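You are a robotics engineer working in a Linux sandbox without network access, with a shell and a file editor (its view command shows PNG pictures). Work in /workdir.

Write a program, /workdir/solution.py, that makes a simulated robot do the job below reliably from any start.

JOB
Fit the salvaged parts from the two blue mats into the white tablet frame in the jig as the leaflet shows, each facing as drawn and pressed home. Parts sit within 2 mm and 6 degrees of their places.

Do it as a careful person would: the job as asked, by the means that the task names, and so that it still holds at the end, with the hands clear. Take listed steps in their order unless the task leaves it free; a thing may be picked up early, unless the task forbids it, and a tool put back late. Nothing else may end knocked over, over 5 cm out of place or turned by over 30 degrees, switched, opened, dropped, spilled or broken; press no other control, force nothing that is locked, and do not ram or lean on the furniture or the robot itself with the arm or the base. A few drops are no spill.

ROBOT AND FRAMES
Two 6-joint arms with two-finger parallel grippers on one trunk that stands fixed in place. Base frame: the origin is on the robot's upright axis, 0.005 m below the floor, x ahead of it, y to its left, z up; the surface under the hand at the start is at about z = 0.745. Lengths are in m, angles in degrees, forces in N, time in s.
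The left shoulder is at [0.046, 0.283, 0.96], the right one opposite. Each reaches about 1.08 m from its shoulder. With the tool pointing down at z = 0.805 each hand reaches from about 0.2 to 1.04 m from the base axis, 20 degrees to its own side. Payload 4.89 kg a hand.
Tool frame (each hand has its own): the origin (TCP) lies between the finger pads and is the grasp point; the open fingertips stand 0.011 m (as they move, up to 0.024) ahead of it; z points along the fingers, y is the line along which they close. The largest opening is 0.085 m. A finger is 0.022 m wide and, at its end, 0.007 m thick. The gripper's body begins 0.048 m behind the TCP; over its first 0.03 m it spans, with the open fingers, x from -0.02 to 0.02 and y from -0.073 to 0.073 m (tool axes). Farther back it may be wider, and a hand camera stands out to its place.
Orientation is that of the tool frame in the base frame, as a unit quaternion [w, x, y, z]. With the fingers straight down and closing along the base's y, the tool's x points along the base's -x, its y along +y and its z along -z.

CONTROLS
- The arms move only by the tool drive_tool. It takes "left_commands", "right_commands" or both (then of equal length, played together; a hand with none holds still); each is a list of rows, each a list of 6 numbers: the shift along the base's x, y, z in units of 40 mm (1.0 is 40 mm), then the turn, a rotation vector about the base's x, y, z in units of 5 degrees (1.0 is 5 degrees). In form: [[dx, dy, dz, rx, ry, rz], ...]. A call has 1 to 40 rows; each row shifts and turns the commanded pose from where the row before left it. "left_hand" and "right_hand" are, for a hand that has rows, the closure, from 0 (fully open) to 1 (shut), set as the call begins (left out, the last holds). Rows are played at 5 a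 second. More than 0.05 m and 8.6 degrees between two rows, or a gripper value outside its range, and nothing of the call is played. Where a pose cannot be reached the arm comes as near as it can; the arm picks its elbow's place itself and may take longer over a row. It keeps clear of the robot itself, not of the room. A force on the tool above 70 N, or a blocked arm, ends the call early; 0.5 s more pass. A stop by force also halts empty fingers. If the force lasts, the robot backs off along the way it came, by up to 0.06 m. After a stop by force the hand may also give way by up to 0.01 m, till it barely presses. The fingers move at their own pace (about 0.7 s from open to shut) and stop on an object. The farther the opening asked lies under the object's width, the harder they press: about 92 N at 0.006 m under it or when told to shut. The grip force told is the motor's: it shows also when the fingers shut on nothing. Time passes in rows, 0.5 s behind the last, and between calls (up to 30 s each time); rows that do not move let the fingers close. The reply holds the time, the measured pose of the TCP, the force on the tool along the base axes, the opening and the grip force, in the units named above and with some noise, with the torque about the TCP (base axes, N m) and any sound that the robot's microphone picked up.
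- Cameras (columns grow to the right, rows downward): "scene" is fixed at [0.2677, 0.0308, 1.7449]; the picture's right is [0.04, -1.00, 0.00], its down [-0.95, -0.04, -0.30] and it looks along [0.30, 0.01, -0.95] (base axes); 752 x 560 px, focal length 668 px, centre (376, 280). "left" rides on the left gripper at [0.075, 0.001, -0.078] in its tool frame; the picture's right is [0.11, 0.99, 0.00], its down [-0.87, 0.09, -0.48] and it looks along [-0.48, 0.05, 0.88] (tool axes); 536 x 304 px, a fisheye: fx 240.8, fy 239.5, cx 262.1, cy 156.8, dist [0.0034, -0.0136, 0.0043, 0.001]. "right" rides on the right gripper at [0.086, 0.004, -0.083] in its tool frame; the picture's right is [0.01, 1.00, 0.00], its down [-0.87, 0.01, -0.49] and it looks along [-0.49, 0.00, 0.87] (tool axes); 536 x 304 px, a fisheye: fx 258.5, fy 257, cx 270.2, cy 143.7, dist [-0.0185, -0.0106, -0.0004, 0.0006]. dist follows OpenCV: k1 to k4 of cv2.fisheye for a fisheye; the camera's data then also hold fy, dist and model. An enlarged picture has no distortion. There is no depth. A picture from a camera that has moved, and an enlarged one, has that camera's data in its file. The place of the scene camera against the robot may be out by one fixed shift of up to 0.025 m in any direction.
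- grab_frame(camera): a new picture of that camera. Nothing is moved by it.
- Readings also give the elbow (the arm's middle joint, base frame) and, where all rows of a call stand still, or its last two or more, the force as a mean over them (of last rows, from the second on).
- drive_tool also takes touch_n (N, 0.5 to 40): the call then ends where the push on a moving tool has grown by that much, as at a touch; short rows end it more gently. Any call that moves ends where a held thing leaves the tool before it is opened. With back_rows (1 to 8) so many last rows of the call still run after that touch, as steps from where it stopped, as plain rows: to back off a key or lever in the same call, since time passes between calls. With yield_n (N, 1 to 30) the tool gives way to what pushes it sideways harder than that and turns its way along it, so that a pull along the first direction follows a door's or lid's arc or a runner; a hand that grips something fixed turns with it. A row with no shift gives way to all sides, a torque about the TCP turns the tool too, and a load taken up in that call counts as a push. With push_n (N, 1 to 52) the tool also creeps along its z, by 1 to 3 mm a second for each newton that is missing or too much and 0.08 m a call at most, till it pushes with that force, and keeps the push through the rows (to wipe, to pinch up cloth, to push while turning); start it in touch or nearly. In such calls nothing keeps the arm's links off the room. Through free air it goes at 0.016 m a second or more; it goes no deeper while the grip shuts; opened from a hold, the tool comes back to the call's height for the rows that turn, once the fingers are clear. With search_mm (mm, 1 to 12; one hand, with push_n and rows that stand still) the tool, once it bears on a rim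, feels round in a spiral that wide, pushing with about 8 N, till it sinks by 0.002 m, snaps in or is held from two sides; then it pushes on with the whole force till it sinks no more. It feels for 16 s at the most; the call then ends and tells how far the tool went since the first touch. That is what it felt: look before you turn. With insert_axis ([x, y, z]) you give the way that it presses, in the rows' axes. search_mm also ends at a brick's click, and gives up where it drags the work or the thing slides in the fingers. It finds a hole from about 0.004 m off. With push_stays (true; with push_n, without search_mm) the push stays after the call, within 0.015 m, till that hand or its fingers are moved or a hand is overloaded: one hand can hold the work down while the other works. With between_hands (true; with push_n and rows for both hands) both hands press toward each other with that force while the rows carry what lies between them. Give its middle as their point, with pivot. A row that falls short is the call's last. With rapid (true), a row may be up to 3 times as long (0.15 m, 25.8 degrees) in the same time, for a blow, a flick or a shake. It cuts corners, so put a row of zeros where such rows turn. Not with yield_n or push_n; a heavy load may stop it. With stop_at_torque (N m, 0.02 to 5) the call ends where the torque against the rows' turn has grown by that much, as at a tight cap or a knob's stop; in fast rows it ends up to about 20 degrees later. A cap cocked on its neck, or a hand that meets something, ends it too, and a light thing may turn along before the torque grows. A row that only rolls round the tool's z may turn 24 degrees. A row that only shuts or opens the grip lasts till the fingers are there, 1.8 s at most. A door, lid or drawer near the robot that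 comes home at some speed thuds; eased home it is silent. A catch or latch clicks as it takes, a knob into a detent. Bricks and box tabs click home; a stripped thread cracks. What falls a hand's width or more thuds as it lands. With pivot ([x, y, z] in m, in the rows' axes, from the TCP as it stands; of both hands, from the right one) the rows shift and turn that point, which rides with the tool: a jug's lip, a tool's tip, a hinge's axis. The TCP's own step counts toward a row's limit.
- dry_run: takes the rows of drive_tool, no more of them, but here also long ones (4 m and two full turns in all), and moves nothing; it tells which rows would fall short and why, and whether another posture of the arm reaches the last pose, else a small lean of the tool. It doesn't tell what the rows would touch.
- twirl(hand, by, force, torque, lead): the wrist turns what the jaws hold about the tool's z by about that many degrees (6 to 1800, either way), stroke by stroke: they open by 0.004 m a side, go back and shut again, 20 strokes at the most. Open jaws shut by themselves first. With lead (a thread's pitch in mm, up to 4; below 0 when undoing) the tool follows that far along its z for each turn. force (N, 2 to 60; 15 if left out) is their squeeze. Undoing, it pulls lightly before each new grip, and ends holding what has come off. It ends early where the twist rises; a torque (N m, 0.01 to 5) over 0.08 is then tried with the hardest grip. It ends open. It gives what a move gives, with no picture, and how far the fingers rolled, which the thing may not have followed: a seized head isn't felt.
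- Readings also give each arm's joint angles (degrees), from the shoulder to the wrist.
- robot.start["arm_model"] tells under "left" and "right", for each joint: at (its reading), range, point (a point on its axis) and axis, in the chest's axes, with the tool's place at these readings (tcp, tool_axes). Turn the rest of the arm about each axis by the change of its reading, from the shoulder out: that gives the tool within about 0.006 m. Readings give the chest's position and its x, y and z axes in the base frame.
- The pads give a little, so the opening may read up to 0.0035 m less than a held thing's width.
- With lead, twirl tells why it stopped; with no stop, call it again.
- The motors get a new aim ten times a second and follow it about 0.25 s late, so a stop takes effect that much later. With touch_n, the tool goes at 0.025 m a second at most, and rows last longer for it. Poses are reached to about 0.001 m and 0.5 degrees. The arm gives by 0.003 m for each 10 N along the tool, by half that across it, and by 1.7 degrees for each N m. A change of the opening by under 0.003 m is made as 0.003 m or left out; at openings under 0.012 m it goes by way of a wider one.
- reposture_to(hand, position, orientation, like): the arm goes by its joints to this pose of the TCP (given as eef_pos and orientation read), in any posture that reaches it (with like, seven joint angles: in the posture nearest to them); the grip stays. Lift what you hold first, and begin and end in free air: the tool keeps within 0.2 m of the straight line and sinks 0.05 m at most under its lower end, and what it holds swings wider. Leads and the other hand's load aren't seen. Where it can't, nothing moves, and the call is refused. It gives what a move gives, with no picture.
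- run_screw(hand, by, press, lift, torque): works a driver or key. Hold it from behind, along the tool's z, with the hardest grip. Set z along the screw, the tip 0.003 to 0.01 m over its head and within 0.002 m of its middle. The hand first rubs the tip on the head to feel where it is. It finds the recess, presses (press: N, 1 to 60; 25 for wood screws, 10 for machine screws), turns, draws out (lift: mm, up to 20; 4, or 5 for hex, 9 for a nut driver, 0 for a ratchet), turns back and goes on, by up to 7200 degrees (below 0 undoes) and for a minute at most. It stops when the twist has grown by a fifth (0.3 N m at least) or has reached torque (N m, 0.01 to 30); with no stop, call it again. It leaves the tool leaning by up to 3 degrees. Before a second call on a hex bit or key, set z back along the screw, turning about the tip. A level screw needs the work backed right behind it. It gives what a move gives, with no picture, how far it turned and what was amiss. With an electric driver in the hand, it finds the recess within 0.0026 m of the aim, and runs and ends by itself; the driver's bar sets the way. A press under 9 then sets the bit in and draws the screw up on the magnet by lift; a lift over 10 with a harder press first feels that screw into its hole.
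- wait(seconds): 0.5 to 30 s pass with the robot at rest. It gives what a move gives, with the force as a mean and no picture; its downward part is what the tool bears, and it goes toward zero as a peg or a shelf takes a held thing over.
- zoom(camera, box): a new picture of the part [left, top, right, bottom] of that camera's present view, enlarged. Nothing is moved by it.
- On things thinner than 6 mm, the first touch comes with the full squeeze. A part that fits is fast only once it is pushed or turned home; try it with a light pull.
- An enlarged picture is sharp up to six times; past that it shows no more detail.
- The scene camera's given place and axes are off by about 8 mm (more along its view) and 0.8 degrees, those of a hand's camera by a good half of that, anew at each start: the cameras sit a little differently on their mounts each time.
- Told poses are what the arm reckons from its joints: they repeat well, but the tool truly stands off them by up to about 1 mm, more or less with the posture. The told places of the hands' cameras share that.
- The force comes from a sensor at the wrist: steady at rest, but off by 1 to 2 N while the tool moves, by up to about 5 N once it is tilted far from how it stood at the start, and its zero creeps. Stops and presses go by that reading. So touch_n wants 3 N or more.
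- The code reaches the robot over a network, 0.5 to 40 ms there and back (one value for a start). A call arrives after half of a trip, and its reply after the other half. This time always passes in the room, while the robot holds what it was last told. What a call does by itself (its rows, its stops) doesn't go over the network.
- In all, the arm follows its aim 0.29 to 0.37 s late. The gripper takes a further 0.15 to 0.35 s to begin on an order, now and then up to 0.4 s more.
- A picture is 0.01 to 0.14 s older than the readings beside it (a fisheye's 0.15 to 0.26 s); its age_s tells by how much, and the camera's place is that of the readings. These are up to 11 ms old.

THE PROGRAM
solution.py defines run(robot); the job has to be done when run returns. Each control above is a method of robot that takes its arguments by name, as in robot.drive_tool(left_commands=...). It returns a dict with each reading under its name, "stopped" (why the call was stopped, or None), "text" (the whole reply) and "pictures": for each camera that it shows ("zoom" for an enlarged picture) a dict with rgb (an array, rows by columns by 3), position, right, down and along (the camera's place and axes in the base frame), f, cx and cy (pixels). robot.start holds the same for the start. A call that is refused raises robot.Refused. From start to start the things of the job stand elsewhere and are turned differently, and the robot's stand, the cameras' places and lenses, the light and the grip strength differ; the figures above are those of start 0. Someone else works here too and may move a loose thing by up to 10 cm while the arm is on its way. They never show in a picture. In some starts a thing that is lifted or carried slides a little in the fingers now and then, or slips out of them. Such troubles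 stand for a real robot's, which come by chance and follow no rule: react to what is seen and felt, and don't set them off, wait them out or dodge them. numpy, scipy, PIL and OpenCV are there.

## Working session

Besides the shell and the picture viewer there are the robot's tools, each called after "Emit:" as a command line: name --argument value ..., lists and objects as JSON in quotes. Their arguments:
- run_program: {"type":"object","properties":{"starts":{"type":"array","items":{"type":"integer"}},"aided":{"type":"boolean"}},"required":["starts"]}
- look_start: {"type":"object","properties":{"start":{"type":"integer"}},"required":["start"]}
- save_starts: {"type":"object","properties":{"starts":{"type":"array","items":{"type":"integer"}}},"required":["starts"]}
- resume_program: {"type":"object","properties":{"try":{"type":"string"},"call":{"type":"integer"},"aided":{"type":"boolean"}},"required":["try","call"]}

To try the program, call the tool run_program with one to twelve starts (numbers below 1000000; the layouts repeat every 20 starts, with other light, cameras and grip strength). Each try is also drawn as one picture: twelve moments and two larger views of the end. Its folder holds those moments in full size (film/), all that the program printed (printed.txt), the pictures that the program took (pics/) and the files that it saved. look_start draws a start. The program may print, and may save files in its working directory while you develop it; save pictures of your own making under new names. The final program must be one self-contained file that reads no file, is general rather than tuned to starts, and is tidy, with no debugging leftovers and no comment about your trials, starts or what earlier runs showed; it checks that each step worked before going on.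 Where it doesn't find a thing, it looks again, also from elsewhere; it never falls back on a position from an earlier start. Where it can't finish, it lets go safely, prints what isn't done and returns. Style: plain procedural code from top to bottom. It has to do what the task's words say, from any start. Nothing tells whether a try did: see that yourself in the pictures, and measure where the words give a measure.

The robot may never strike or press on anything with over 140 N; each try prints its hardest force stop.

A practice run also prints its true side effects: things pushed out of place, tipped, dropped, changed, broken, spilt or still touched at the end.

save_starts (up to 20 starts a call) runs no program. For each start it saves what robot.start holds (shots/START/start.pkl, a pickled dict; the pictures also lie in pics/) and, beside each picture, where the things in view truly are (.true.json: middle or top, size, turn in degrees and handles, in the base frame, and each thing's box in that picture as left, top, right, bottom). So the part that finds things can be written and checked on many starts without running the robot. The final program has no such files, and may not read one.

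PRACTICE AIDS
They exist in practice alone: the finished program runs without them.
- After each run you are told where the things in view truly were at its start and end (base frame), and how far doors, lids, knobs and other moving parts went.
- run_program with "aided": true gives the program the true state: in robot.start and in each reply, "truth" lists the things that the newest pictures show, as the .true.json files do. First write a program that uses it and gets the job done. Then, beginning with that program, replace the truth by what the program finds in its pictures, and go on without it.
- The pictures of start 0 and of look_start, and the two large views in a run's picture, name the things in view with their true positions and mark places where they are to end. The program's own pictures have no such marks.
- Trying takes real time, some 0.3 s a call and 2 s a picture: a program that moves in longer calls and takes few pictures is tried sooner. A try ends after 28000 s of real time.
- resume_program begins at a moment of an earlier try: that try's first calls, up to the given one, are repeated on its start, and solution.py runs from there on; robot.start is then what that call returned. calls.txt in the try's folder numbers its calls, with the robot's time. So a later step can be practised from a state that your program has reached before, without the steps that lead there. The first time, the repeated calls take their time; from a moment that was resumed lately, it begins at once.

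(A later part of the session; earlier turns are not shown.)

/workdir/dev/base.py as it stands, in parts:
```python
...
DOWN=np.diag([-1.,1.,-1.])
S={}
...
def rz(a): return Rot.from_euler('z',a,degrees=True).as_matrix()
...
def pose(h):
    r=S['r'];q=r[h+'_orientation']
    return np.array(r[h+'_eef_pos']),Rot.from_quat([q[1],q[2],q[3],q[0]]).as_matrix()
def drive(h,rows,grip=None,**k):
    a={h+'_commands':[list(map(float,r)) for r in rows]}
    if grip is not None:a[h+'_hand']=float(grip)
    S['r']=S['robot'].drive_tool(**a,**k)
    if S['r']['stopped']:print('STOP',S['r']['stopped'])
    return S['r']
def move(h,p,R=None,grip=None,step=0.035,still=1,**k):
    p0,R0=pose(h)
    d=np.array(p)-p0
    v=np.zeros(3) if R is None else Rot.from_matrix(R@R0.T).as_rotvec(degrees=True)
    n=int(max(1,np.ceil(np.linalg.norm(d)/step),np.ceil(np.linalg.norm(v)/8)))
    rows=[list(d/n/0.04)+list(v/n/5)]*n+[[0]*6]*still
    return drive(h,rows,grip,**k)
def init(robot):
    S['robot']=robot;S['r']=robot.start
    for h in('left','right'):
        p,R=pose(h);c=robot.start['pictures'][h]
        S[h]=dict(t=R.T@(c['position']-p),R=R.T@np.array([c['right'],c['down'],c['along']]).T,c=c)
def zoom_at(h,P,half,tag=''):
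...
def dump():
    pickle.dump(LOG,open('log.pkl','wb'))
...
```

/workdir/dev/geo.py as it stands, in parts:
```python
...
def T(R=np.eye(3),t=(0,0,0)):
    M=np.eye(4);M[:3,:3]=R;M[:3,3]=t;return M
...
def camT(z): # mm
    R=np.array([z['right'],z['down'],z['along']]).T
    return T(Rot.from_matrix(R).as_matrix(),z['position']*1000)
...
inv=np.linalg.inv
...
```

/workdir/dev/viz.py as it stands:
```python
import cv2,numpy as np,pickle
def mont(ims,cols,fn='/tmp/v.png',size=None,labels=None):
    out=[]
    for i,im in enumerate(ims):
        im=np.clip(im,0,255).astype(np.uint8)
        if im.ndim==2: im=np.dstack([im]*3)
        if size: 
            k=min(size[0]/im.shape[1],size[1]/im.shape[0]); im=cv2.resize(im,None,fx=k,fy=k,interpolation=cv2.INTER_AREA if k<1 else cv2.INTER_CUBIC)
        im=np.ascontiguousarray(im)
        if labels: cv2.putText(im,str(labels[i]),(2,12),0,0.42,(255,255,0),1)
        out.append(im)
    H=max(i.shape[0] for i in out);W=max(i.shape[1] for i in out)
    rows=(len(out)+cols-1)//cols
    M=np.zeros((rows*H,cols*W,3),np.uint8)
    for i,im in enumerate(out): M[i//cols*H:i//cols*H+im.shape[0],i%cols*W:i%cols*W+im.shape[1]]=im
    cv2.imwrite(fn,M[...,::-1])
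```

View /tmp/a.png

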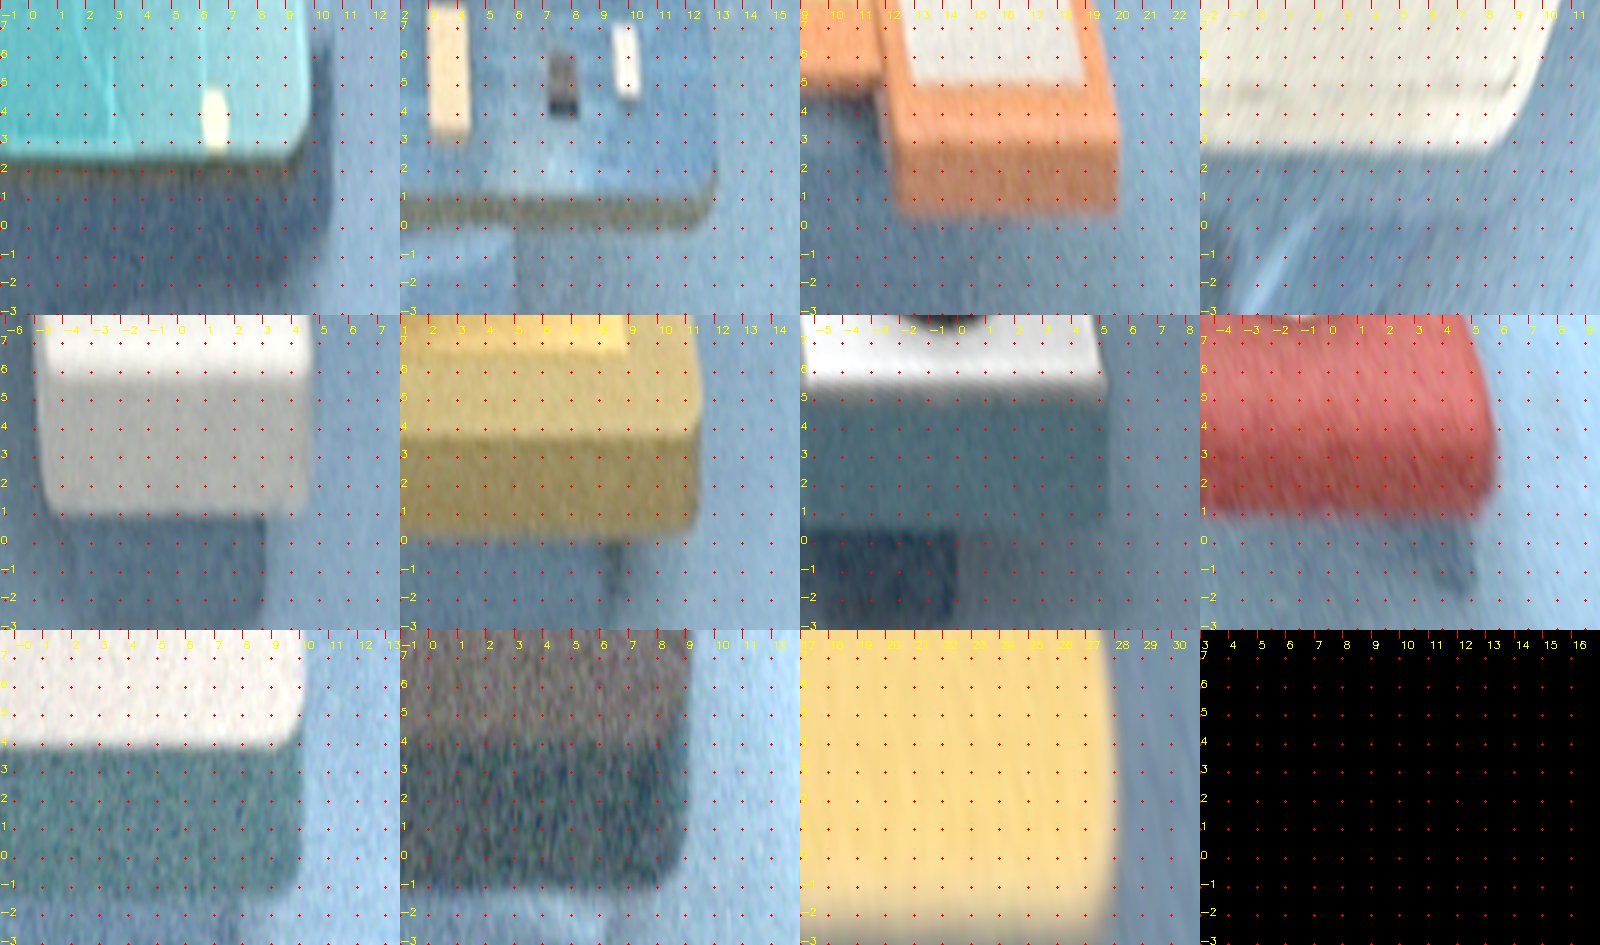

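```bash
cd /workdir/dev && python3 - <<'EOF' > /tmp/pw.txt
import pickle,numpy as np
P=pickle.load(open('PW.pkl','rb'))
print('PW=',{i:[round(float(v),2) for v in (W[0,3],W[1,3],np.degrees(np.arctan2(W[1,0],W[0,0])))] for i,W in P.items()})
EOF
cat > e3.py <<'EOF'
def tip(w): return 24-57.15+np.sqrt(57.15**2-(w/2-6)**2)
def run(robot):
    init(robot)
    h='right';np.set_printoptions(precision=2,suppress=True,linewidth=200)
    move(h,[0.68,-0.05,0.82],rz(-90)@DOWN,still=3)
    p0=pose(h)[0]*1000;c=np.zeros(3);rng=np.random.default_rng(0)
    def go(steps,tag,**k):
        nonlocal c
        drive(h,[list(np.array(s)/40)+[0,0,0] for s in steps],**k);c=c+np.sum(steps,0)
        e1=pose(h)[0]*1000-p0-c
        S['r']=robot.wait(seconds=1.0)
        print(tag,np.sum(steps,0),e1,pose(h)[0]*1000-p0-c)
    Z=[0,0,0]
    for i in range(7): go([[*rng.uniform(-.6,.6,2),0],Z],'direct')
    for i in range(8): go([[*rng.uniform(-.6,.6,2),3],Z,[0,0,-3],Z],'hop')
    for i in range(6): go([[*rng.uniform(-.6,.6,2),4],Z]+[[0,0,-1]]*4+[Z],'slowhop')
    for i in range(8): go([[0,0,-.3],Z],'creep')
    for i,w,ax in((5,20,0),(13,10,0),(8,9,0),(6,18,0),(12,13,0)):
        x,y,a=PW[i];a=(a+ax+90)%180-90;w*=0.98
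        move(h,[x/1e3,y/1e3,0.80],rz(a)@DOWN,grip=1-(w+7)/85.1,still=3)
        for hh in(3.4,2.5,1.7,0.8):
            move(h,[x/1e3,y/1e3,0.788],rz(a)@DOWN)
            move(h,[x/1e3,y/1e3,(756.9+hh+tip(w))/1e3],rz(a)@DOWN,still=2)
            z=pose(h)[0]*1000-[x,y,756.9+tip(w)]
            r=drive(h,[[0]*6],grip=1-(w-2.5)/85.1)
            print(i,hh,z,r[h+'_gripper_width'],r[h+'_grasp_force'],r[h+'_force'],r['time'])
            if r[h+'_grasp_force']>5: zoom_at(h,[x/1e3,y/1e3,0.759],0.03,f'{i} {hh}')
            drive(h,[[0]*6],grip=1-(w+7)/85.1)
        move(h,[x/1e3,y/1e3,0.80])
    dump()
    print('\n'*1500)
EOF
cat base.py /tmp/pw.txt e3.py > ../solution.py
```

```text
(no output)
```

Emit:
run_program --starts '[0]' --aided true

```text
start 0: the program ran to its end; ended at 200 s after 153 calls; force stops 0; side effects: none; picture: runs/006_start0/film.png
truly, at the start (base frame, m): flat tablet battery middle [0.741, 0.346, 0.758], turned 109.0 degrees; flat tablet battery middle [0.739, 0.238, 0.758], turned -87.0 degrees; black tablet speaker middle [0.564, 0.373, 0.758], turned 97.0 degrees; black tablet speaker middle [0.555, 0.302, 0.758], turned 67.0 degrees; green main board middle [0.638, 0.292, 0.758], turned 69.0 degrees; teal charging board middle [0.71, -0.238, 0.758], turned -89.0 degrees; long shield can middle [0.639, -0.236, 0.758], turned 138.0 degrees; square shield can middle [0.642, -0.303, 0.758], turned -76.0 degrees; orange flex link middle [0.567, -0.257, 0.758], turned -81.0 degrees; white headphone jack middle [0.502, -0.267, 0.759], turned -81.0 degrees; gold aerial block middle [0.656, -0.363, 0.758], turned -81.0 degrees; camera module middle [0.579, -0.349, 0.76], turned 106.0 degrees; red buzzer motor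 middle [0.51, -0.342, 0.759], turned 126.0 degrees; narrow blue board middle [0.725, -0.338, 0.758], turned 90.0 degrees; grey side key middle [0.548, 0.236, 0.758], turned -92.0 degrees; blue parts mat middle [0.659, 0.295, 0.75], turned -95.0 degrees
truly, at the end (base frame, m): flat tablet battery middle [0.741, 0.346, 0.758], turned 109.0 degrees; flat tablet battery middle [0.739, 0.238, 0.758], turned -87.0 degrees; black tablet speaker middle [0.564, 0.373, 0.758], turned 97.0 degrees; black tablet speaker middle [0.555, 0.302, 0.758], turned 67.0 degrees; green main board middle [0.638, 0.292, 0.758], turned 69.0 degrees; teal charging board middle [0.711, -0.238, 0.758], turned -89.0 degrees; long shield can middle [0.639, -0.236, 0.758], turned 137.0 degrees; square shield can middle [0.642, -0.303, 0.758], turned -76.0 degrees; orange flex link middle [0.566, -0.257, 0.758], turned -82.0 degrees; white headphone jack middle [0.502, -0.267, 0.759], turned -81.0 degrees; gold aerial block middle [0.656, -0.363, 0.758], turned -81.0 degrees; camera module middle [0.579, -0.349, 0.76], turned 106.0 degrees; red buzzer motor middle [0.51, -0.341, 0.759], turned 126.0 degrees; narrow blue board middle [0.726, -0.338, 0.758], turned 91.0 degrees; grey side key middle [0.548, 0.236, 0.758], turned -92.0 degrees; blue parts mat middle [0.611, -0.303, 0.751], turned -81.0 degrees
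0.16 1.13] 0.0173 0.1 [-0.8, 0.1, 3.7] 107.3
13 3.4 [0.66 0.   3.71] 0.0069 0.0 [-0.4, 0.1, 0.4] 115.1
13 2.5 [-0.54 -0.2   2.71] 0.0076 0.0 [-0.3, 0.0, 0.9] 119.9
13 1.7 [ 0.36 -0.2   1.21] 0.0071 0.0 [-1.0, -0.2, 3.9] 124.5
13 0.8 [ 0.26  0.3  -0.19] 0.0097 53.4 [1.0, -0.6, 0.3] 129.5
8 3.4 [0.43 0.1  3.42] 0.0071 0.0 [-0.4, 0.5, 0.4] 137.8
8 2.5 [0.43 0.1  2.42] 0.006 0.1 [-0.3, 0.8, 0.6] 142.7
8 1.7 [0.23 0.1  2.62] 0.0064 0.0 [-0.1, 0.0, 0.9] 147.5
8 0.8 [0.33 0.8  1.22] 0.0064 0.6 [-0.8, 0.1, 4.4] 152.1
6 3.4 [ 0.2  -0.23  2.87] 0.0152 0.0 [0.2, 0.7, 0.4] 160.0
6 2.5 [-0.4   0.37  2.77] 0.0152 0.1 [0.7, -0.9, 0.5] 164.8
6 1.7 [ 0.2  -0.13  2.07] 0.0152 0.3 [-0.7, -0.2, 0.9] 169.9
6 0.8 [-0.7  -0.23  0.77] 0.0152 0.1 [0.0, 0.4, 3.6] 174.7
12 3.4 [-0.45 -0.04  3.2 ] 0.0099 0.4 [-0.7, -0.3, 4.1] 182.8
12 2.5 [ 0.25 -0.24  2.7 ] 0.0129 33.1 [-0.5, -0.4, 0.3] 188.0
12 1.7 [-0.05 -0.04  2.  ] 0.0129 21.4 [-0.6, 0.2, 0.7] 192.9
12 0.8 [0.05 0.06 0.8 ] 0.0129 19.7 [0.2, 0.6, 1.0] 197.7
```

```bash
cd /workdir; grep . runs/006_start0/printed.txt | cut -c1-150
```

```text
direct [ 0.16 -0.28  0.  ] [ 0.84 -0.22  0.2 ] [ 0.74 -0.12  0.2 ]
direct [-0.55 -0.58  0.  ] [ 0.29 -0.34 -0.1 ] [ 0.29 -0.34 -0.1 ]
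direct [0.38 0.5  0.  ] [0.81 0.16 0.1 ] [0.81 0.16 0.  ]
direct [0.13 0.28 0.  ] [ 0.68 -0.11  0.  ] [ 0.68 -0.11  0.  ]
direct [0.05 0.52 0.  ] [ 0.63 -0.64  0.  ] [ 0.63 -0.64  0.  ]
direct [ 0.38 -0.6   0.  ] [ 0.25 -0.04  0.  ] [ 0.25 -0.04  0.  ]
direct [ 0.43 -0.56  0.  ] [ 1.02 -0.58  0.1 ] [ 0.92 -0.58  0.1 ]
hop [ 0.28 -0.39  0.  ] [ 0.65 -0.09  0.1 ] [ 0.65 -0.09  0.1 ]
hop [0.44 0.05 0.  ] [ 0.21 -0.14  0.  ] [ 0.21 -0.04  0.  ]
hop [-0.24 -0.09  0.  ] [0.45 0.05 0.  ] [0.45 0.05 0.  ]
hop [-0.57 -0.45  0.  ] [ 0.02 -0.3  -0.3 ] [ 0.02 -0.3  -0.3 ]
hop [0.2  0.18 0.  ] [ 0.81 -0.77 -0.5 ] [ 0.91 -0.77 -0.5 ]
hop [ 0.14 -0.14  0.  ] [ 0.77 -0.33  0.4 ] [ 0.87 -0.33  0.4 ]
hop [0.6  0.58 0.  ] [0.18 0.19 0.4 ] [0.28 0.19 0.4 ]
hop [0.22 0.18 0.  ] [-0.05  0.11  0.4 ] [-0.05  0.11  0.4 ]
slowhop [ 0.23 -0.13  0.  ] [ 0.73 -0.16  0.4 ] [ 0.73 -0.16  0.5 ]
slowhop [-0.44  0.27  0.  ] [ 0.17 -0.72  0.1 ] [ 0.17 -0.72  0.1 ]
slowhop [ 0.03 -0.23  0.  ] [ 0.24 -0.4  -0.4 ] [ 0.24 -0.4  -0.3 ]
slowhop [-0.02  0.47  0.  ] [0.15 0.24 0.  ] [0.15 0.24 0.1 ]
slowhop [ 0.52 -0.17  0.  ] [ 0.43 -0.49  0.  ] [ 0.53 -0.49  0.  ]
slowhop [ 0.09 -0.21  0.  ] [ 0.45 -0.18  0.1 ] [ 0.45 -0.18  0.1 ]
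creep [ 0.   0.  -0.3] [ 0.45 -0.18  0.4 ] [ 0.45 -0.18  0.4 ]
creep [ 0.   0.  -0.3] [ 0.45 -0.18  0.7 ] [ 0.45 -0.18  0.7 ]
creep [ 0.   0.  -0.3] [ 0.45 -0.18 -0.1 ] [ 0.45 -0.18 -0.1 ]
creep [ 0.   0.  -0.3] [ 0.45 -0.18  0.2 ] [ 0.45 -0.18  0.2 ]
creep [ 0.   0.  -0.3] [ 0.45 -0.18  0.5 ] [ 0.45 -0.18  0.5 ]
creep [ 0.   0.  -0.3] [ 0.75 -0.18 -0.3 ] [ 0.75 -0.18 -0.2 ]
creep [ 0.   0.  -0.3] [ 0.75 -0.18  0.1 ] [ 0.75 -0.18  0.1 ]
creep [ 0.   0.  -0.3] [ 0.75 -0.18  0.4 ] [ 0.75 -0.18  0.4 ]
5 3.4 [ 0.51 -0.04  3.23] 0.0173 0.1 [-0.3, 0.4, 0.2] 93.1
5 2.5 [ 0.11 -0.04  2.73] 0.0177 0.0 [0.2, 0.4, 1.9] 97.9
5 1.7 [0.11 0.26 1.63] 0.0177 0.3 [-1.0, 0.2, 3.4] 102.7
5 0.8 [0.11 0.16 1.13] 0.0173 0.1 [-0.8, 0.1, 3.7] 107.3
13 3.4 [0.66 0.   3.71] 0.0069 0.0 [-0.4, 0.1, 0.4] 115.1
13 2.5 [-0.54 -0.2   2.71] 0.0076 0.0 [-0.3, 0.0, 0.9] 119.9
13 1.7 [ 0.36 -0.2   1.21] 0.0071 0.0 [-1.0, -0.2, 3.9] 124.5
13 0.8 [ 0.26  0.3  -0.19] 0.0097 53.4 [1.0, -0.6, 0.3] 129.5
8 3.4 [0.43 0.1  3.42] 0.0071 0.0 [-0.4, 0.5, 0.4] 137.8
8 2.5 [0.43 0.1  2.42] 0.006 0.1 [-0.3, 0.8, 0.6] 142.7
8 1.7 [0.23 0.1  2.62] 0.0064 0.0 [-0.1, 0.0, 0.9] 147.5
8 0.8 [0.33 0.8  1.22] 0.0064 0.6 [-0.8, 0.1, 4.4] 152.1
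6 3.4 [ 0.2  -0.23  2.87] 0.0152 0.0 [0.2, 0.7, 0.4] 160.0
6 2.5 [-0.4   0.37  2.77] 0.0152 0.1 [0.7, -0.9, 0.5] 164.8
6 1.7 [ 0.2  -0.13  2.07] 0.0152 0.3 [-0.7, -0.2, 0.9] 169.9
6 0.8 [-0.7  -0.23  0.77] 0.0152 0.1 [0.0, 0.4, 3.6] 174.7
12 3.4 [-0.45 -0.04  3.2 ] 0.0099 0.4 [-0.7, -0.3, 4.1] 182.8
12 2.5 [ 0.25 -0.24  2.7 ] 0.0129 33.1 [-0.5, -0.4, 0.3] 188.0
12 1.7 [-0.05 -0.04  2.  ] 0.0129 21.4 [-0.6, 0.2, 0.7] 192.9
12 0.8 [0.05 0.06 0.8 ] 0.0129 19.7 [0.2, 0.6, 1.0] 197.7
```

```bash
cd /workdir/dev && cat > e4.py <<'EOF'
def run(robot):
    init(robot)
    h='right';out=[];rows=[]
    rng=np.random.default_rng(0)
    def go(rr):
        r=drive(h,rr);z=robot.grab_frame(camera=h)['pictures'][h];z.pop('rgb')
        out.append((rr,{k:v for k,v in r.items() if k.startswith(h)},z))
    go([[0.2,0.5,-0.5,0,0,-1.6]]*11+[[0]*6]*2)
    for ax in range(6):
        for i in range(9):
            r=[0]*6;r[ax]=0.25/40 if ax<3 else 0.03/5
            go([r,[0]*6])
    for i in range(25):
        go([list(rng.uniform(-1,1,3)*(1 if i<15 else 8)/40)+list(rng.uniform(-.1,.1,3)/5),[0]*6,[0]*6])
    st=dict(robot.start);pickle.dump((st,out),open('q.pkl','wb'))
EOF
cat base.py e4.py > ../solution.py
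```

```text
(no output)
```

Emit:
run_program --starts '[0]' --aided true

```text
start 0: the program ran to its end; ended at 94 s after 160 calls; force stops 0; side effects: none; picture: runs/007_start0/film.png
truly, at the start (base frame, m): flat tablet battery middle [0.741, 0.346, 0.758], turned 109.0 degrees; flat tablet battery middle [0.739, 0.238, 0.758], turned -87.0 degrees; black tablet speaker middle [0.564, 0.373, 0.758], turned 97.0 degrees; black tablet speaker middle [0.555, 0.302, 0.758], turned 67.0 degrees; green main board middle [0.638, 0.292, 0.758], turned 69.0 degrees; teal charging board middle [0.71, -0.238, 0.758], turned -89.0 degrees; long shield can middle [0.639, -0.236, 0.758], turned 138.0 degrees; square shield can middle [0.642, -0.303, 0.758], turned -76.0 degrees; orange flex link middle [0.567, -0.257, 0.758], turned -81.0 degrees; white headphone jack middle [0.502, -0.267, 0.759], turned -81.0 degrees; gold aerial block middle [0.656, -0.363, 0.758], turned -81.0 degrees; camera module middle [0.579, -0.349, 0.76], turned 106.0 degrees; red buzzer motor middle [0.51, -0.342, 0.759], turned 126.0 degrees; narrow blue board middle [0.725, -0.338, 0.758], turned 90.0 degrees; grey side key middle [0.548, 0.236, 0.758], turned -92.0 degrees; blue parts mat middle [0.659, 0.295, 0.75], turned -95.0 degrees
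truly, at the end (base frame, m): flat tablet battery middle [0.741, 0.346, 0.758], turned 109.0 degrees; flat tablet battery middle [0.739, 0.238, 0.758], turned -87.0 degrees; black tablet speaker middle [0.564, 0.373, 0.758], turned 97.0 degrees; black tablet speaker middle [0.555, 0.302, 0.758], turned 67.0 degrees; green main board middle [0.638, 0.292, 0.758], turned 69.0 degrees; teal charging board middle [0.71, -0.238, 0.758], turned -89.0 degrees; long shield can middle [0.639, -0.236, 0.758], turned 138.0 degrees; square shield can middle [0.642, -0.303, 0.758], turned -76.0 degrees; orange flex link middle [0.567, -0.257, 0.758], turned -81.0 degrees; white headphone jack middle [0.502, -0.267, 0.759], turned -81.0 degrees; gold aerial block middle [0.656, -0.363, 0.758], turned -81.0 degrees; camera module middle [0.579, -0.349, 0.76], turned 106.0 degrees; red buzzer motor middle [0.51, -0.342, 0.759], turned 126.0 degrees; narrow blue board middle [0.725, -0.338, 0.758], turned 90.0 degrees; grey side key middle [0.548, 0.236, 0.758], turned -92.0 degrees; bare tablet frame middle [0.677, 0.005, 0.76], turned -93.0 degrees
```

```bash
cd /workdir/dev; cat > q.py <<'EOF'
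from geo import *
np.set_printoptions(precision=3,suppress=True,linewidth=200)
st,out=pickle.load(open('../runs/007_start0/q.pkl','rb'))
m=st['arm_model']['right'];ch=T(np.eye(3),np.array(st['chest position'])*1000)
J=[0,1,3,4,5,6]
def fk(q):
    M=ch.copy()
    for a,j in zip(q,J):
        ax=np.array(m['axis'][j]);R=Rot.from_rotvec(ax/np.linalg.norm(ax)*(a-m['at'][j]),degrees=True).as_matrix();p=np.array(m['point'][j])*1000
        M=M@T(R,p-R@p)
    return M@T(Rot.from_matrix(np.array(m['tool_axes']).T).as_matrix(),np.array(m['tcp'])*1000)
def err(A,B): return np.r_[A[:3,3]-B[:3,3],Rot.from_matrix(A[:3,:3]@B[:3,:3].T).as_rotvec()*300]
def ik(M,q): return least_squares(lambda q:err(fk(q),M),q).x
def tp(r):
    q=r['right_orientation'];return T(Rot.from_quat(q[1:]+q[:1]).as_matrix(),np.array(r['right_eef_pos'])*1000)
Ms=[inv(tp(r))@camT(z) for _,r,z in out]
mount=T(Rot.from_matrix([M[:3,:3] for M in Ms]).mean().as_matrix(),np.mean([M[:3,3] for M in Ms],0))
cmd=tp(st);q0=None
for i,(rr,r,z) in enumerate(out):
    for row in rr:
        cmd[:3,3]+=np.array(row[:3])*40;cmd[:3,:3]=Rot.from_rotvec(np.array(row[3:])*5,degrees=True).as_matrix()@cmd[:3,:3]
    M=camT(z)@inv(mount);M[:3,3]=(M[:3,3]+tp(r)[:3,3])/2
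    qr=np.array(r['right_joint angles'])[J];q=ik(M,qr);qc=ik(cmd,qr)
    if q0 is None:q0=q;print(q0,qr)
    if i<28 or i>54:print(i,((qc-q0)*1000).round().astype(int),((q-q0)*1000).round().astype(int))
EOF
python3 q.py
```

```text
[ 20.422  38.811  80.111 118.983  89.877 108.47 ] [ 20.4  38.8  80.1 119.   89.9 108.5]
0 [  3  23 -58 -96 126  64] [0 0 0 0 0 0]
1 [  -4   49 -104 -116  126   57] [-22 -19  23  17  -5 -47]
2 [ -12   75 -151 -137  126   50] [ -43  115 -196  -87  -15  -69]
3 [ -19  101 -197 -157  126   43] [ -40  113 -199  -86  -16  -66]
4 [ -26  127 -244 -177  126   36] [ -40  113 -199  -86  -16  -66]
5 [ -33  153 -290 -198  126   29] [ -39  114 -202  -91  -15  -65]
6 [ -40  180 -337 -218  126   22] [ -39  114 -202  -91  -15  -65]
7 [ -47  206 -383 -239  126   15] [ -68  220 -371 -141   -2 -114]
8 [ -54  232 -430 -259  126    8] [ -68  215 -369 -137   -2 -116]
9 [ -61  258 -477 -279  126    1] [ -68  216 -372 -142   -1 -114]
10 [ -42  274 -505 -292  126   20] [ -68  215 -367 -133   -1 -116]
11 [ -23  290 -533 -304  126   39] [ -68  216 -371 -141   -3 -115]
12 [  -4  306 -561 -316  126   58] [ -68  215 -369 -137   -2 -116]
13 [  15  321 -589 -329  126   77] [ -68  215 -369 -137   -2 -116]
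14 [  34  337 -617 -341  126   95] [ -68  216 -372 -142   -1 -114]
15 [  52  353 -645 -353  126  114] [  12  255 -456 -204    7  -12]
16 [  71  369 -673 -366  126  133] [  11  254 -451 -196    2  -15]
17 [  90  385 -702 -378  126  152] [   8  252 -450 -200    6  -16]
18 [ 109  400 -730 -390  126  171] [   7  252 -448 -199    3  -17]
19 [ 109  384 -742 -419  126  171] [   7  252 -448 -199    3  -17]
20 [ 109  368 -755 -448  126  171] [   7  252 -448 -199    3  -17]
21 [ 109  351 -767 -477  126  171] [  11  196 -544 -336   10   -8]
22 [ 109  335 -780 -506  126  171] [  12  204 -544 -333   11   -6]
23 [ 109  319 -792 -534  126  171] [  12  204 -544 -333   11   -6]
24 [ 109  302 -805 -563  126  171] [  11  203 -542 -328    9   -8]
25 [ 109  286 -817 -592  126  171] [  12  204 -544 -333   11   -6]
26 [ 109  270 -830 -621  126  171] [  18  128 -580 -437   -4   -1]
27 [ 109  253 -842 -650  126  171] [  18  137 -583 -440   -5   -1]
55 [  -28   387 -1000  -927  -151  -318] [  -5  315 -874 -895 -105 -434]
56 [  -34   434 -1107 -1015  -255  -226] [  -30   449 -1096  -989  -122  -472]
57 [ -112   461 -1256 -1229  -219  -312] [-107  379 -992 -936 -119 -529]
58 [  -93   499 -1184 -1177  -160  -321] [ -99  432 -936 -825 -114 -543]
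59 [ -152   435 -1235 -1294  -263  -411] [-116  364 -989 -949 -126 -552]
60 [ -194   500 -1226 -1210  -306  -415] [-117  366 -995 -960 -127 -554]
61 [ -127   501 -1379 -1384  -285  -313] [-117  366 -995 -960 -127 -554]
62 [ -175   478 -1279 -1230  -339  -386] [ -120   454 -1179 -1057  -112  -556]
63 [  -94   432 -1319 -1402  -317  -217] [  -38   355 -1153 -1134  -109  -470]
64 [ -150   327 -1095 -1212  -354  -184] [ -130   306 -1035 -1046  -121   -57]
65 [ -191   305  -907 -1004  -355  -259] [-103  243 -769 -852 -112  -28]
66 [  -85   342  -943 -1054  -290  -238] [ -21  330 -900 -900 -112   48]
67 [  -11   399 -1053 -1135  -284  -263] [ -31  344 -933 -933 -136 -468]
68 [  -43   458 -1244 -1274  -285  -352] [ -32  344 -935 -937 -137 -464]
69 [  -21   396 -1175 -1165  -339  -376] [  51  359 -987 -969 -114 -374]
70 [  312  2120 -2994 -1322  -443  -135] [  269  2024 -2704  -947  -572  -158]
71 [ 1011  1599 -3077 -1891  -506   617] [ 1005  1563 -2881 -1597  -567   597]
72 [ 1366  2797 -4613 -2213  -511   886] [ 1335  2667 -4338 -1926  -595   906]
73 [ 1877  2189 -3838 -2115  -444  1494] [ 1816  2101 -3657 -1805  -571  1412]
74 [ 1786  2258 -5113 -3416  -389  1491] [ 1736  2032 -4555 -2781  -602  1321]
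75 [ 1781  1440 -4850 -3922  -383  1537] [ 1706  1273 -4455 -3459  -575  1297]
76 [ 1291  2191 -5224 -3581  -346  1036] [ 1177  2060 -4881 -3088  -577   746]
77 [ 1216  3029 -6198 -3784  -352   936] [ 1102  2834 -5752 -3200  -592   692]
78 [  843  3664 -7498 -4509  -392   633] [  794  3521 -7008 -3765  -583   381]
79 [ 1338  4368 -7581 -3845  -451  1062] [ 1271  4227 -7125 -3155  -578   839]
```

```bash
cd /workdir/dev; sed -i '/^cmd=tp(st)/,$d' q.py; cat >> q.py <<'EOF'
np.set_printoptions(precision=2)
cmd=tp(st);Mp=cmd.copy()
for i,(rr,r,z) in enumerate(out):
    for row in rr:
        cmd[:3,3]+=np.array(row[:3])*40;cmd[:3,:3]=Rot.from_rotvec(np.array(row[3:])*5,degrees=True).as_matrix()@cmd[:3,:3]
    M=camT(z)@inv(mount);M[:3,3]=(M[:3,3]+tp(r)[:3,3])/2
    f=lambda e:' '.join('%5.2f'%v for v in np.r_[e[:3],np.degrees(e[3:]/300)])
    s=np.sum(rr,0)
    if i<1 or 8<i<22 or i>26 and (i>53 or i%3==0):print(i,f(np.r_[s[:3]*40,np.radians(s[3:]*5)*300]),'|',f(err(M,Mp)),'|',f(err(M,cmd)))
    Mp=M
EOF
python3 q.py
```

```text
0 88.00 220.00 -220.00  0.00  0.00 -88.00 | 87.84 220.48 -220.00  0.12  0.10 -87.94 | -0.16  0.48  0.00  0.14 -0.01  0.06
9  0.25  0.00  0.00  0.00  0.00  0.00 | -0.00 -0.00  0.00 -0.00  0.00 -0.00 | -0.27  0.38 -0.05  0.14 -0.03  0.11
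10  0.00  0.25  0.00  0.00  0.00  0.00 |  0.00  0.00 -0.00  0.00 -0.01  0.00 | -0.26  0.13 -0.05  0.15 -0.03  0.11
11  0.00  0.25  0.00  0.00  0.00  0.00 | -0.00 -0.00  0.00 -0.00  0.01 -0.00 | -0.27 -0.12 -0.05  0.15 -0.03  0.11
12  0.00  0.25  0.00  0.00  0.00  0.00 |  0.00  0.00  0.00 -0.00 -0.00  0.00 | -0.27 -0.37 -0.05  0.15 -0.03  0.11
13  0.00  0.25  0.00  0.00  0.00  0.00 |  0.00  0.00  0.00  0.00  0.00  0.00 | -0.27 -0.62 -0.05  0.15 -0.03  0.11
14  0.00  0.25  0.00  0.00  0.00  0.00 | -0.00 -0.00  0.00 -0.00  0.00 -0.00 | -0.27 -0.87 -0.05  0.14 -0.03  0.11
15  0.00  0.25  0.00  0.00  0.00  0.00 | -0.23  0.94  0.06 -0.01  0.01 -0.02 | -0.49 -0.18  0.01  0.13 -0.01  0.09
16  0.00  0.25  0.00  0.00  0.00  0.00 |  0.00  0.00 -0.00  0.01 -0.00  0.00 | -0.49 -0.43  0.00  0.14 -0.02  0.09
17  0.00  0.25  0.00  0.00  0.00  0.00 | -0.00 -0.05  0.00 -0.00  0.00 -0.00 | -0.49 -0.73  0.01  0.13 -0.01  0.09
18  0.00  0.25  0.00  0.00  0.00  0.00 | -0.00  0.00 -0.00  0.00  0.00 -0.00 | -0.49 -0.98  0.00  0.14 -0.01  0.09
19  0.00  0.00  0.25  0.00  0.00  0.00 |  0.00  0.00  0.00  0.00  0.00  0.00 | -0.49 -0.98 -0.25  0.14 -0.01  0.09
20  0.00  0.00  0.25  0.00  0.00  0.00 |  0.00  0.00  0.00  0.00  0.00  0.00 | -0.49 -0.98 -0.50  0.14 -0.01  0.09
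21  0.00  0.00  0.25  0.00  0.00  0.00 |  0.21  0.10  1.20 -0.00 -0.02 -0.01 | -0.29 -0.88  0.46  0.13 -0.03  0.08
27  0.00  0.00  0.25  0.00  0.00  0.00 | -0.01 -0.00 -0.10 -0.00  0.01 -0.00 | -0.39 -0.77 -0.20  0.15 -0.02  0.08
30  0.00  0.00  0.00  0.03  0.00  0.00 | -0.00 -0.00  0.00 -0.00  0.00  0.00 | -0.39 -0.77 -0.16  0.06 -0.02  0.08
33  0.00  0.00  0.00  0.03  0.00  0.00 | -0.00 -0.00  0.00 -0.00  0.00  0.00 | -0.39 -0.77 -0.16 -0.03 -0.02  0.08
36  0.00  0.00  0.00  0.03  0.00  0.00 | -0.00  0.00  0.05  0.00  0.00 -0.00 | -0.39 -0.77 -0.16 -0.12 -0.02  0.08
39  0.00  0.00  0.00  0.00  0.03  0.00 |  0.00  0.00  0.00  0.00  0.00  0.00 | -0.39 -0.77 -0.16 -0.12 -0.11  0.08
42  0.00  0.00  0.00  0.00  0.03  0.00 |  0.00  0.00 -0.05  0.00  0.00  0.00 | -0.39 -0.77 -0.21 -0.12 -0.20  0.08
45  0.00  0.00  0.00  0.00  0.03  0.00 |  0.00  0.00  0.00  0.00 -0.00  0.00 | -0.39 -0.77 -0.21 -0.12 -0.29  0.08
48  0.00  0.00  0.00  0.00  0.00  0.03 |  0.00  0.00  0.00  0.00  0.00  0.00 | -0.39 -0.77 -0.16 -0.12 -0.29 -0.01
51  0.00  0.00  0.00  0.00  0.00  0.03 | -0.00 -0.00  0.00 -0.00  0.00 -0.00 | -0.39 -0.77 -0.20 -0.12 -0.29 -0.10
54  0.00  0.00  0.00  0.00  0.00  0.03 | -0.00 -0.00 -0.05 -0.00  0.00  0.00 | -0.39 -0.77 -0.21 -0.12 -0.29 -0.19
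55  0.27 -0.46 -0.92 -0.10  0.06  0.08 | -0.05  0.13 -0.73 -0.03  0.36  0.41 | -0.72 -0.18 -0.02 -0.05  0.00  0.14
56  0.21  0.46  0.09  0.09  0.06 -0.10 |  1.10  0.16 -0.11  0.01  0.01  0.01 |  0.17 -0.48 -0.22 -0.12 -0.05  0.25
57  0.71 -0.93  0.46 -0.06  0.07  0.01 |  0.10 -1.00  0.15  0.00 -0.02 -0.02 | -0.44 -0.54 -0.53 -0.05 -0.14  0.22
58 -0.40 -0.15 -0.94 -0.08  0.03  0.03 | -0.08  0.05 -0.90 -0.00 -0.00  0.02 | -0.12 -0.34 -0.48  0.02 -0.18  0.22
59  0.23 -0.23  0.99  0.10  0.04  0.03 |  0.09 -0.14  1.04  0.01  0.01 -0.01 | -0.27 -0.25 -0.43 -0.07 -0.21  0.18
60  0.38 -0.22 -0.73  0.04  0.01 -0.04 | -0.00 -0.00  0.00 -0.00  0.01  0.00 | -0.65 -0.03  0.30 -0.11 -0.21  0.22
61 -0.03  0.78  0.87 -0.03  0.01 -0.04 |  0.00  0.00  0.00  0.00  0.00  0.00 | -0.62 -0.81 -0.57 -0.09 -0.22  0.25
62  0.19 -0.32 -0.22  0.08 -0.05  0.02 |  0.80  0.19  0.16 -0.01 -0.00 -0.00 | -0.01 -0.29 -0.19 -0.18 -0.17  0.23
63 -0.83  0.67  0.57 -0.05  0.08 -0.09 | -0.85  0.75  0.90 -0.01  0.00 -0.00 | -0.03 -0.21  0.14 -0.13 -0.24  0.31
64 -0.33 -0.70 -0.10  0.06 -0.05 -0.09 |  0.18 -1.09 -0.16  0.02 -0.01 -0.51 |  0.48 -0.60  0.07 -0.18 -0.20 -0.11
65 -0.19 -0.60 -0.82  0.02 -0.04  0.03 | -1.15 -0.11 -0.94 -0.01  0.01 -0.00 | -0.48 -0.10 -0.05 -0.20 -0.15 -0.14
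66 -0.60  0.88 -0.27 -0.08  0.03  0.09 |  0.05  1.10 -0.15 -0.00  0.00  0.01 |  0.17  0.11  0.07 -0.13 -0.18 -0.22
67 -0.12  0.91 -0.00 -0.01  0.02  0.10 |  0.11  0.01  0.03  0.02  0.02  0.51 |  0.40 -0.78  0.11 -0.09 -0.18  0.19
68  0.90 -0.08  0.52 -0.00  0.01  0.06 | -0.00 -0.00  0.00 -0.00  0.00 -0.00 | -0.50 -0.70 -0.41 -0.09 -0.18  0.12
69 -0.17  0.47  0.42  0.09 -0.08  0.05 | -0.30  0.89  0.17 -0.02 -0.01 -0.01 | -0.63 -0.29 -0.67 -0.20 -0.12  0.07
70  6.84  7.49 -7.76  0.07  0.10  0.09 |  7.18  7.68 -7.49  0.45  0.09  0.00 | -0.28 -0.10 -0.39  0.18 -0.12 -0.02
71 -5.62  7.56  6.24  0.06 -0.00 -0.05 | -5.53  7.79  6.06 -0.01  0.02 -0.02 | -0.19  0.13 -0.57  0.11 -0.10  0.01
72  4.83  6.78 -3.74  0.01 -0.01  0.09 |  4.57  6.42 -3.17  0.03 -0.01  0.02 | -0.45 -0.22  0.00  0.13 -0.10 -0.05
73 -7.35  3.71  1.83 -0.09  0.04 -0.10 | -6.56  3.83  2.07 -0.02 -0.01 -0.02 |  0.34 -0.10  0.24  0.20 -0.15  0.02
74  4.13  0.20  6.87 -0.09  0.07 -0.09 |  2.89  0.22  6.23  0.03  0.02  0.01 | -0.89 -0.09 -0.40  0.31 -0.20  0.12
75 -2.49 -1.12  7.46  0.01 -0.05 -0.05 | -1.96 -1.32  7.67 -0.03  0.01 -0.01 | -0.36 -0.30 -0.18  0.27 -0.15  0.16
76  6.21 -4.39 -6.01 -0.04  0.02  0.01 |  6.83 -4.49 -6.01  0.01 -0.01  0.02 |  0.26 -0.40 -0.18  0.32 -0.18  0.17
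77  4.96  0.97 -3.39 -0.02  0.06  0.03 |  4.72  0.91 -3.21  0.01  0.02 -0.02 |  0.02 -0.46 -0.00  0.35 -0.22  0.13
78  7.35 -2.09  0.84  0.02  0.07 -0.07 |  7.26 -1.45  0.10 -0.00 -0.01  0.00 | -0.06  0.17 -0.74  0.32 -0.30  0.20
79 -1.50  6.56 -7.31  0.06 -0.02  0.07 | -1.27  6.10 -7.15 -0.00 -0.02  0.02 |  0.16 -0.29 -0.58  0.26 -0.30  0.16
```

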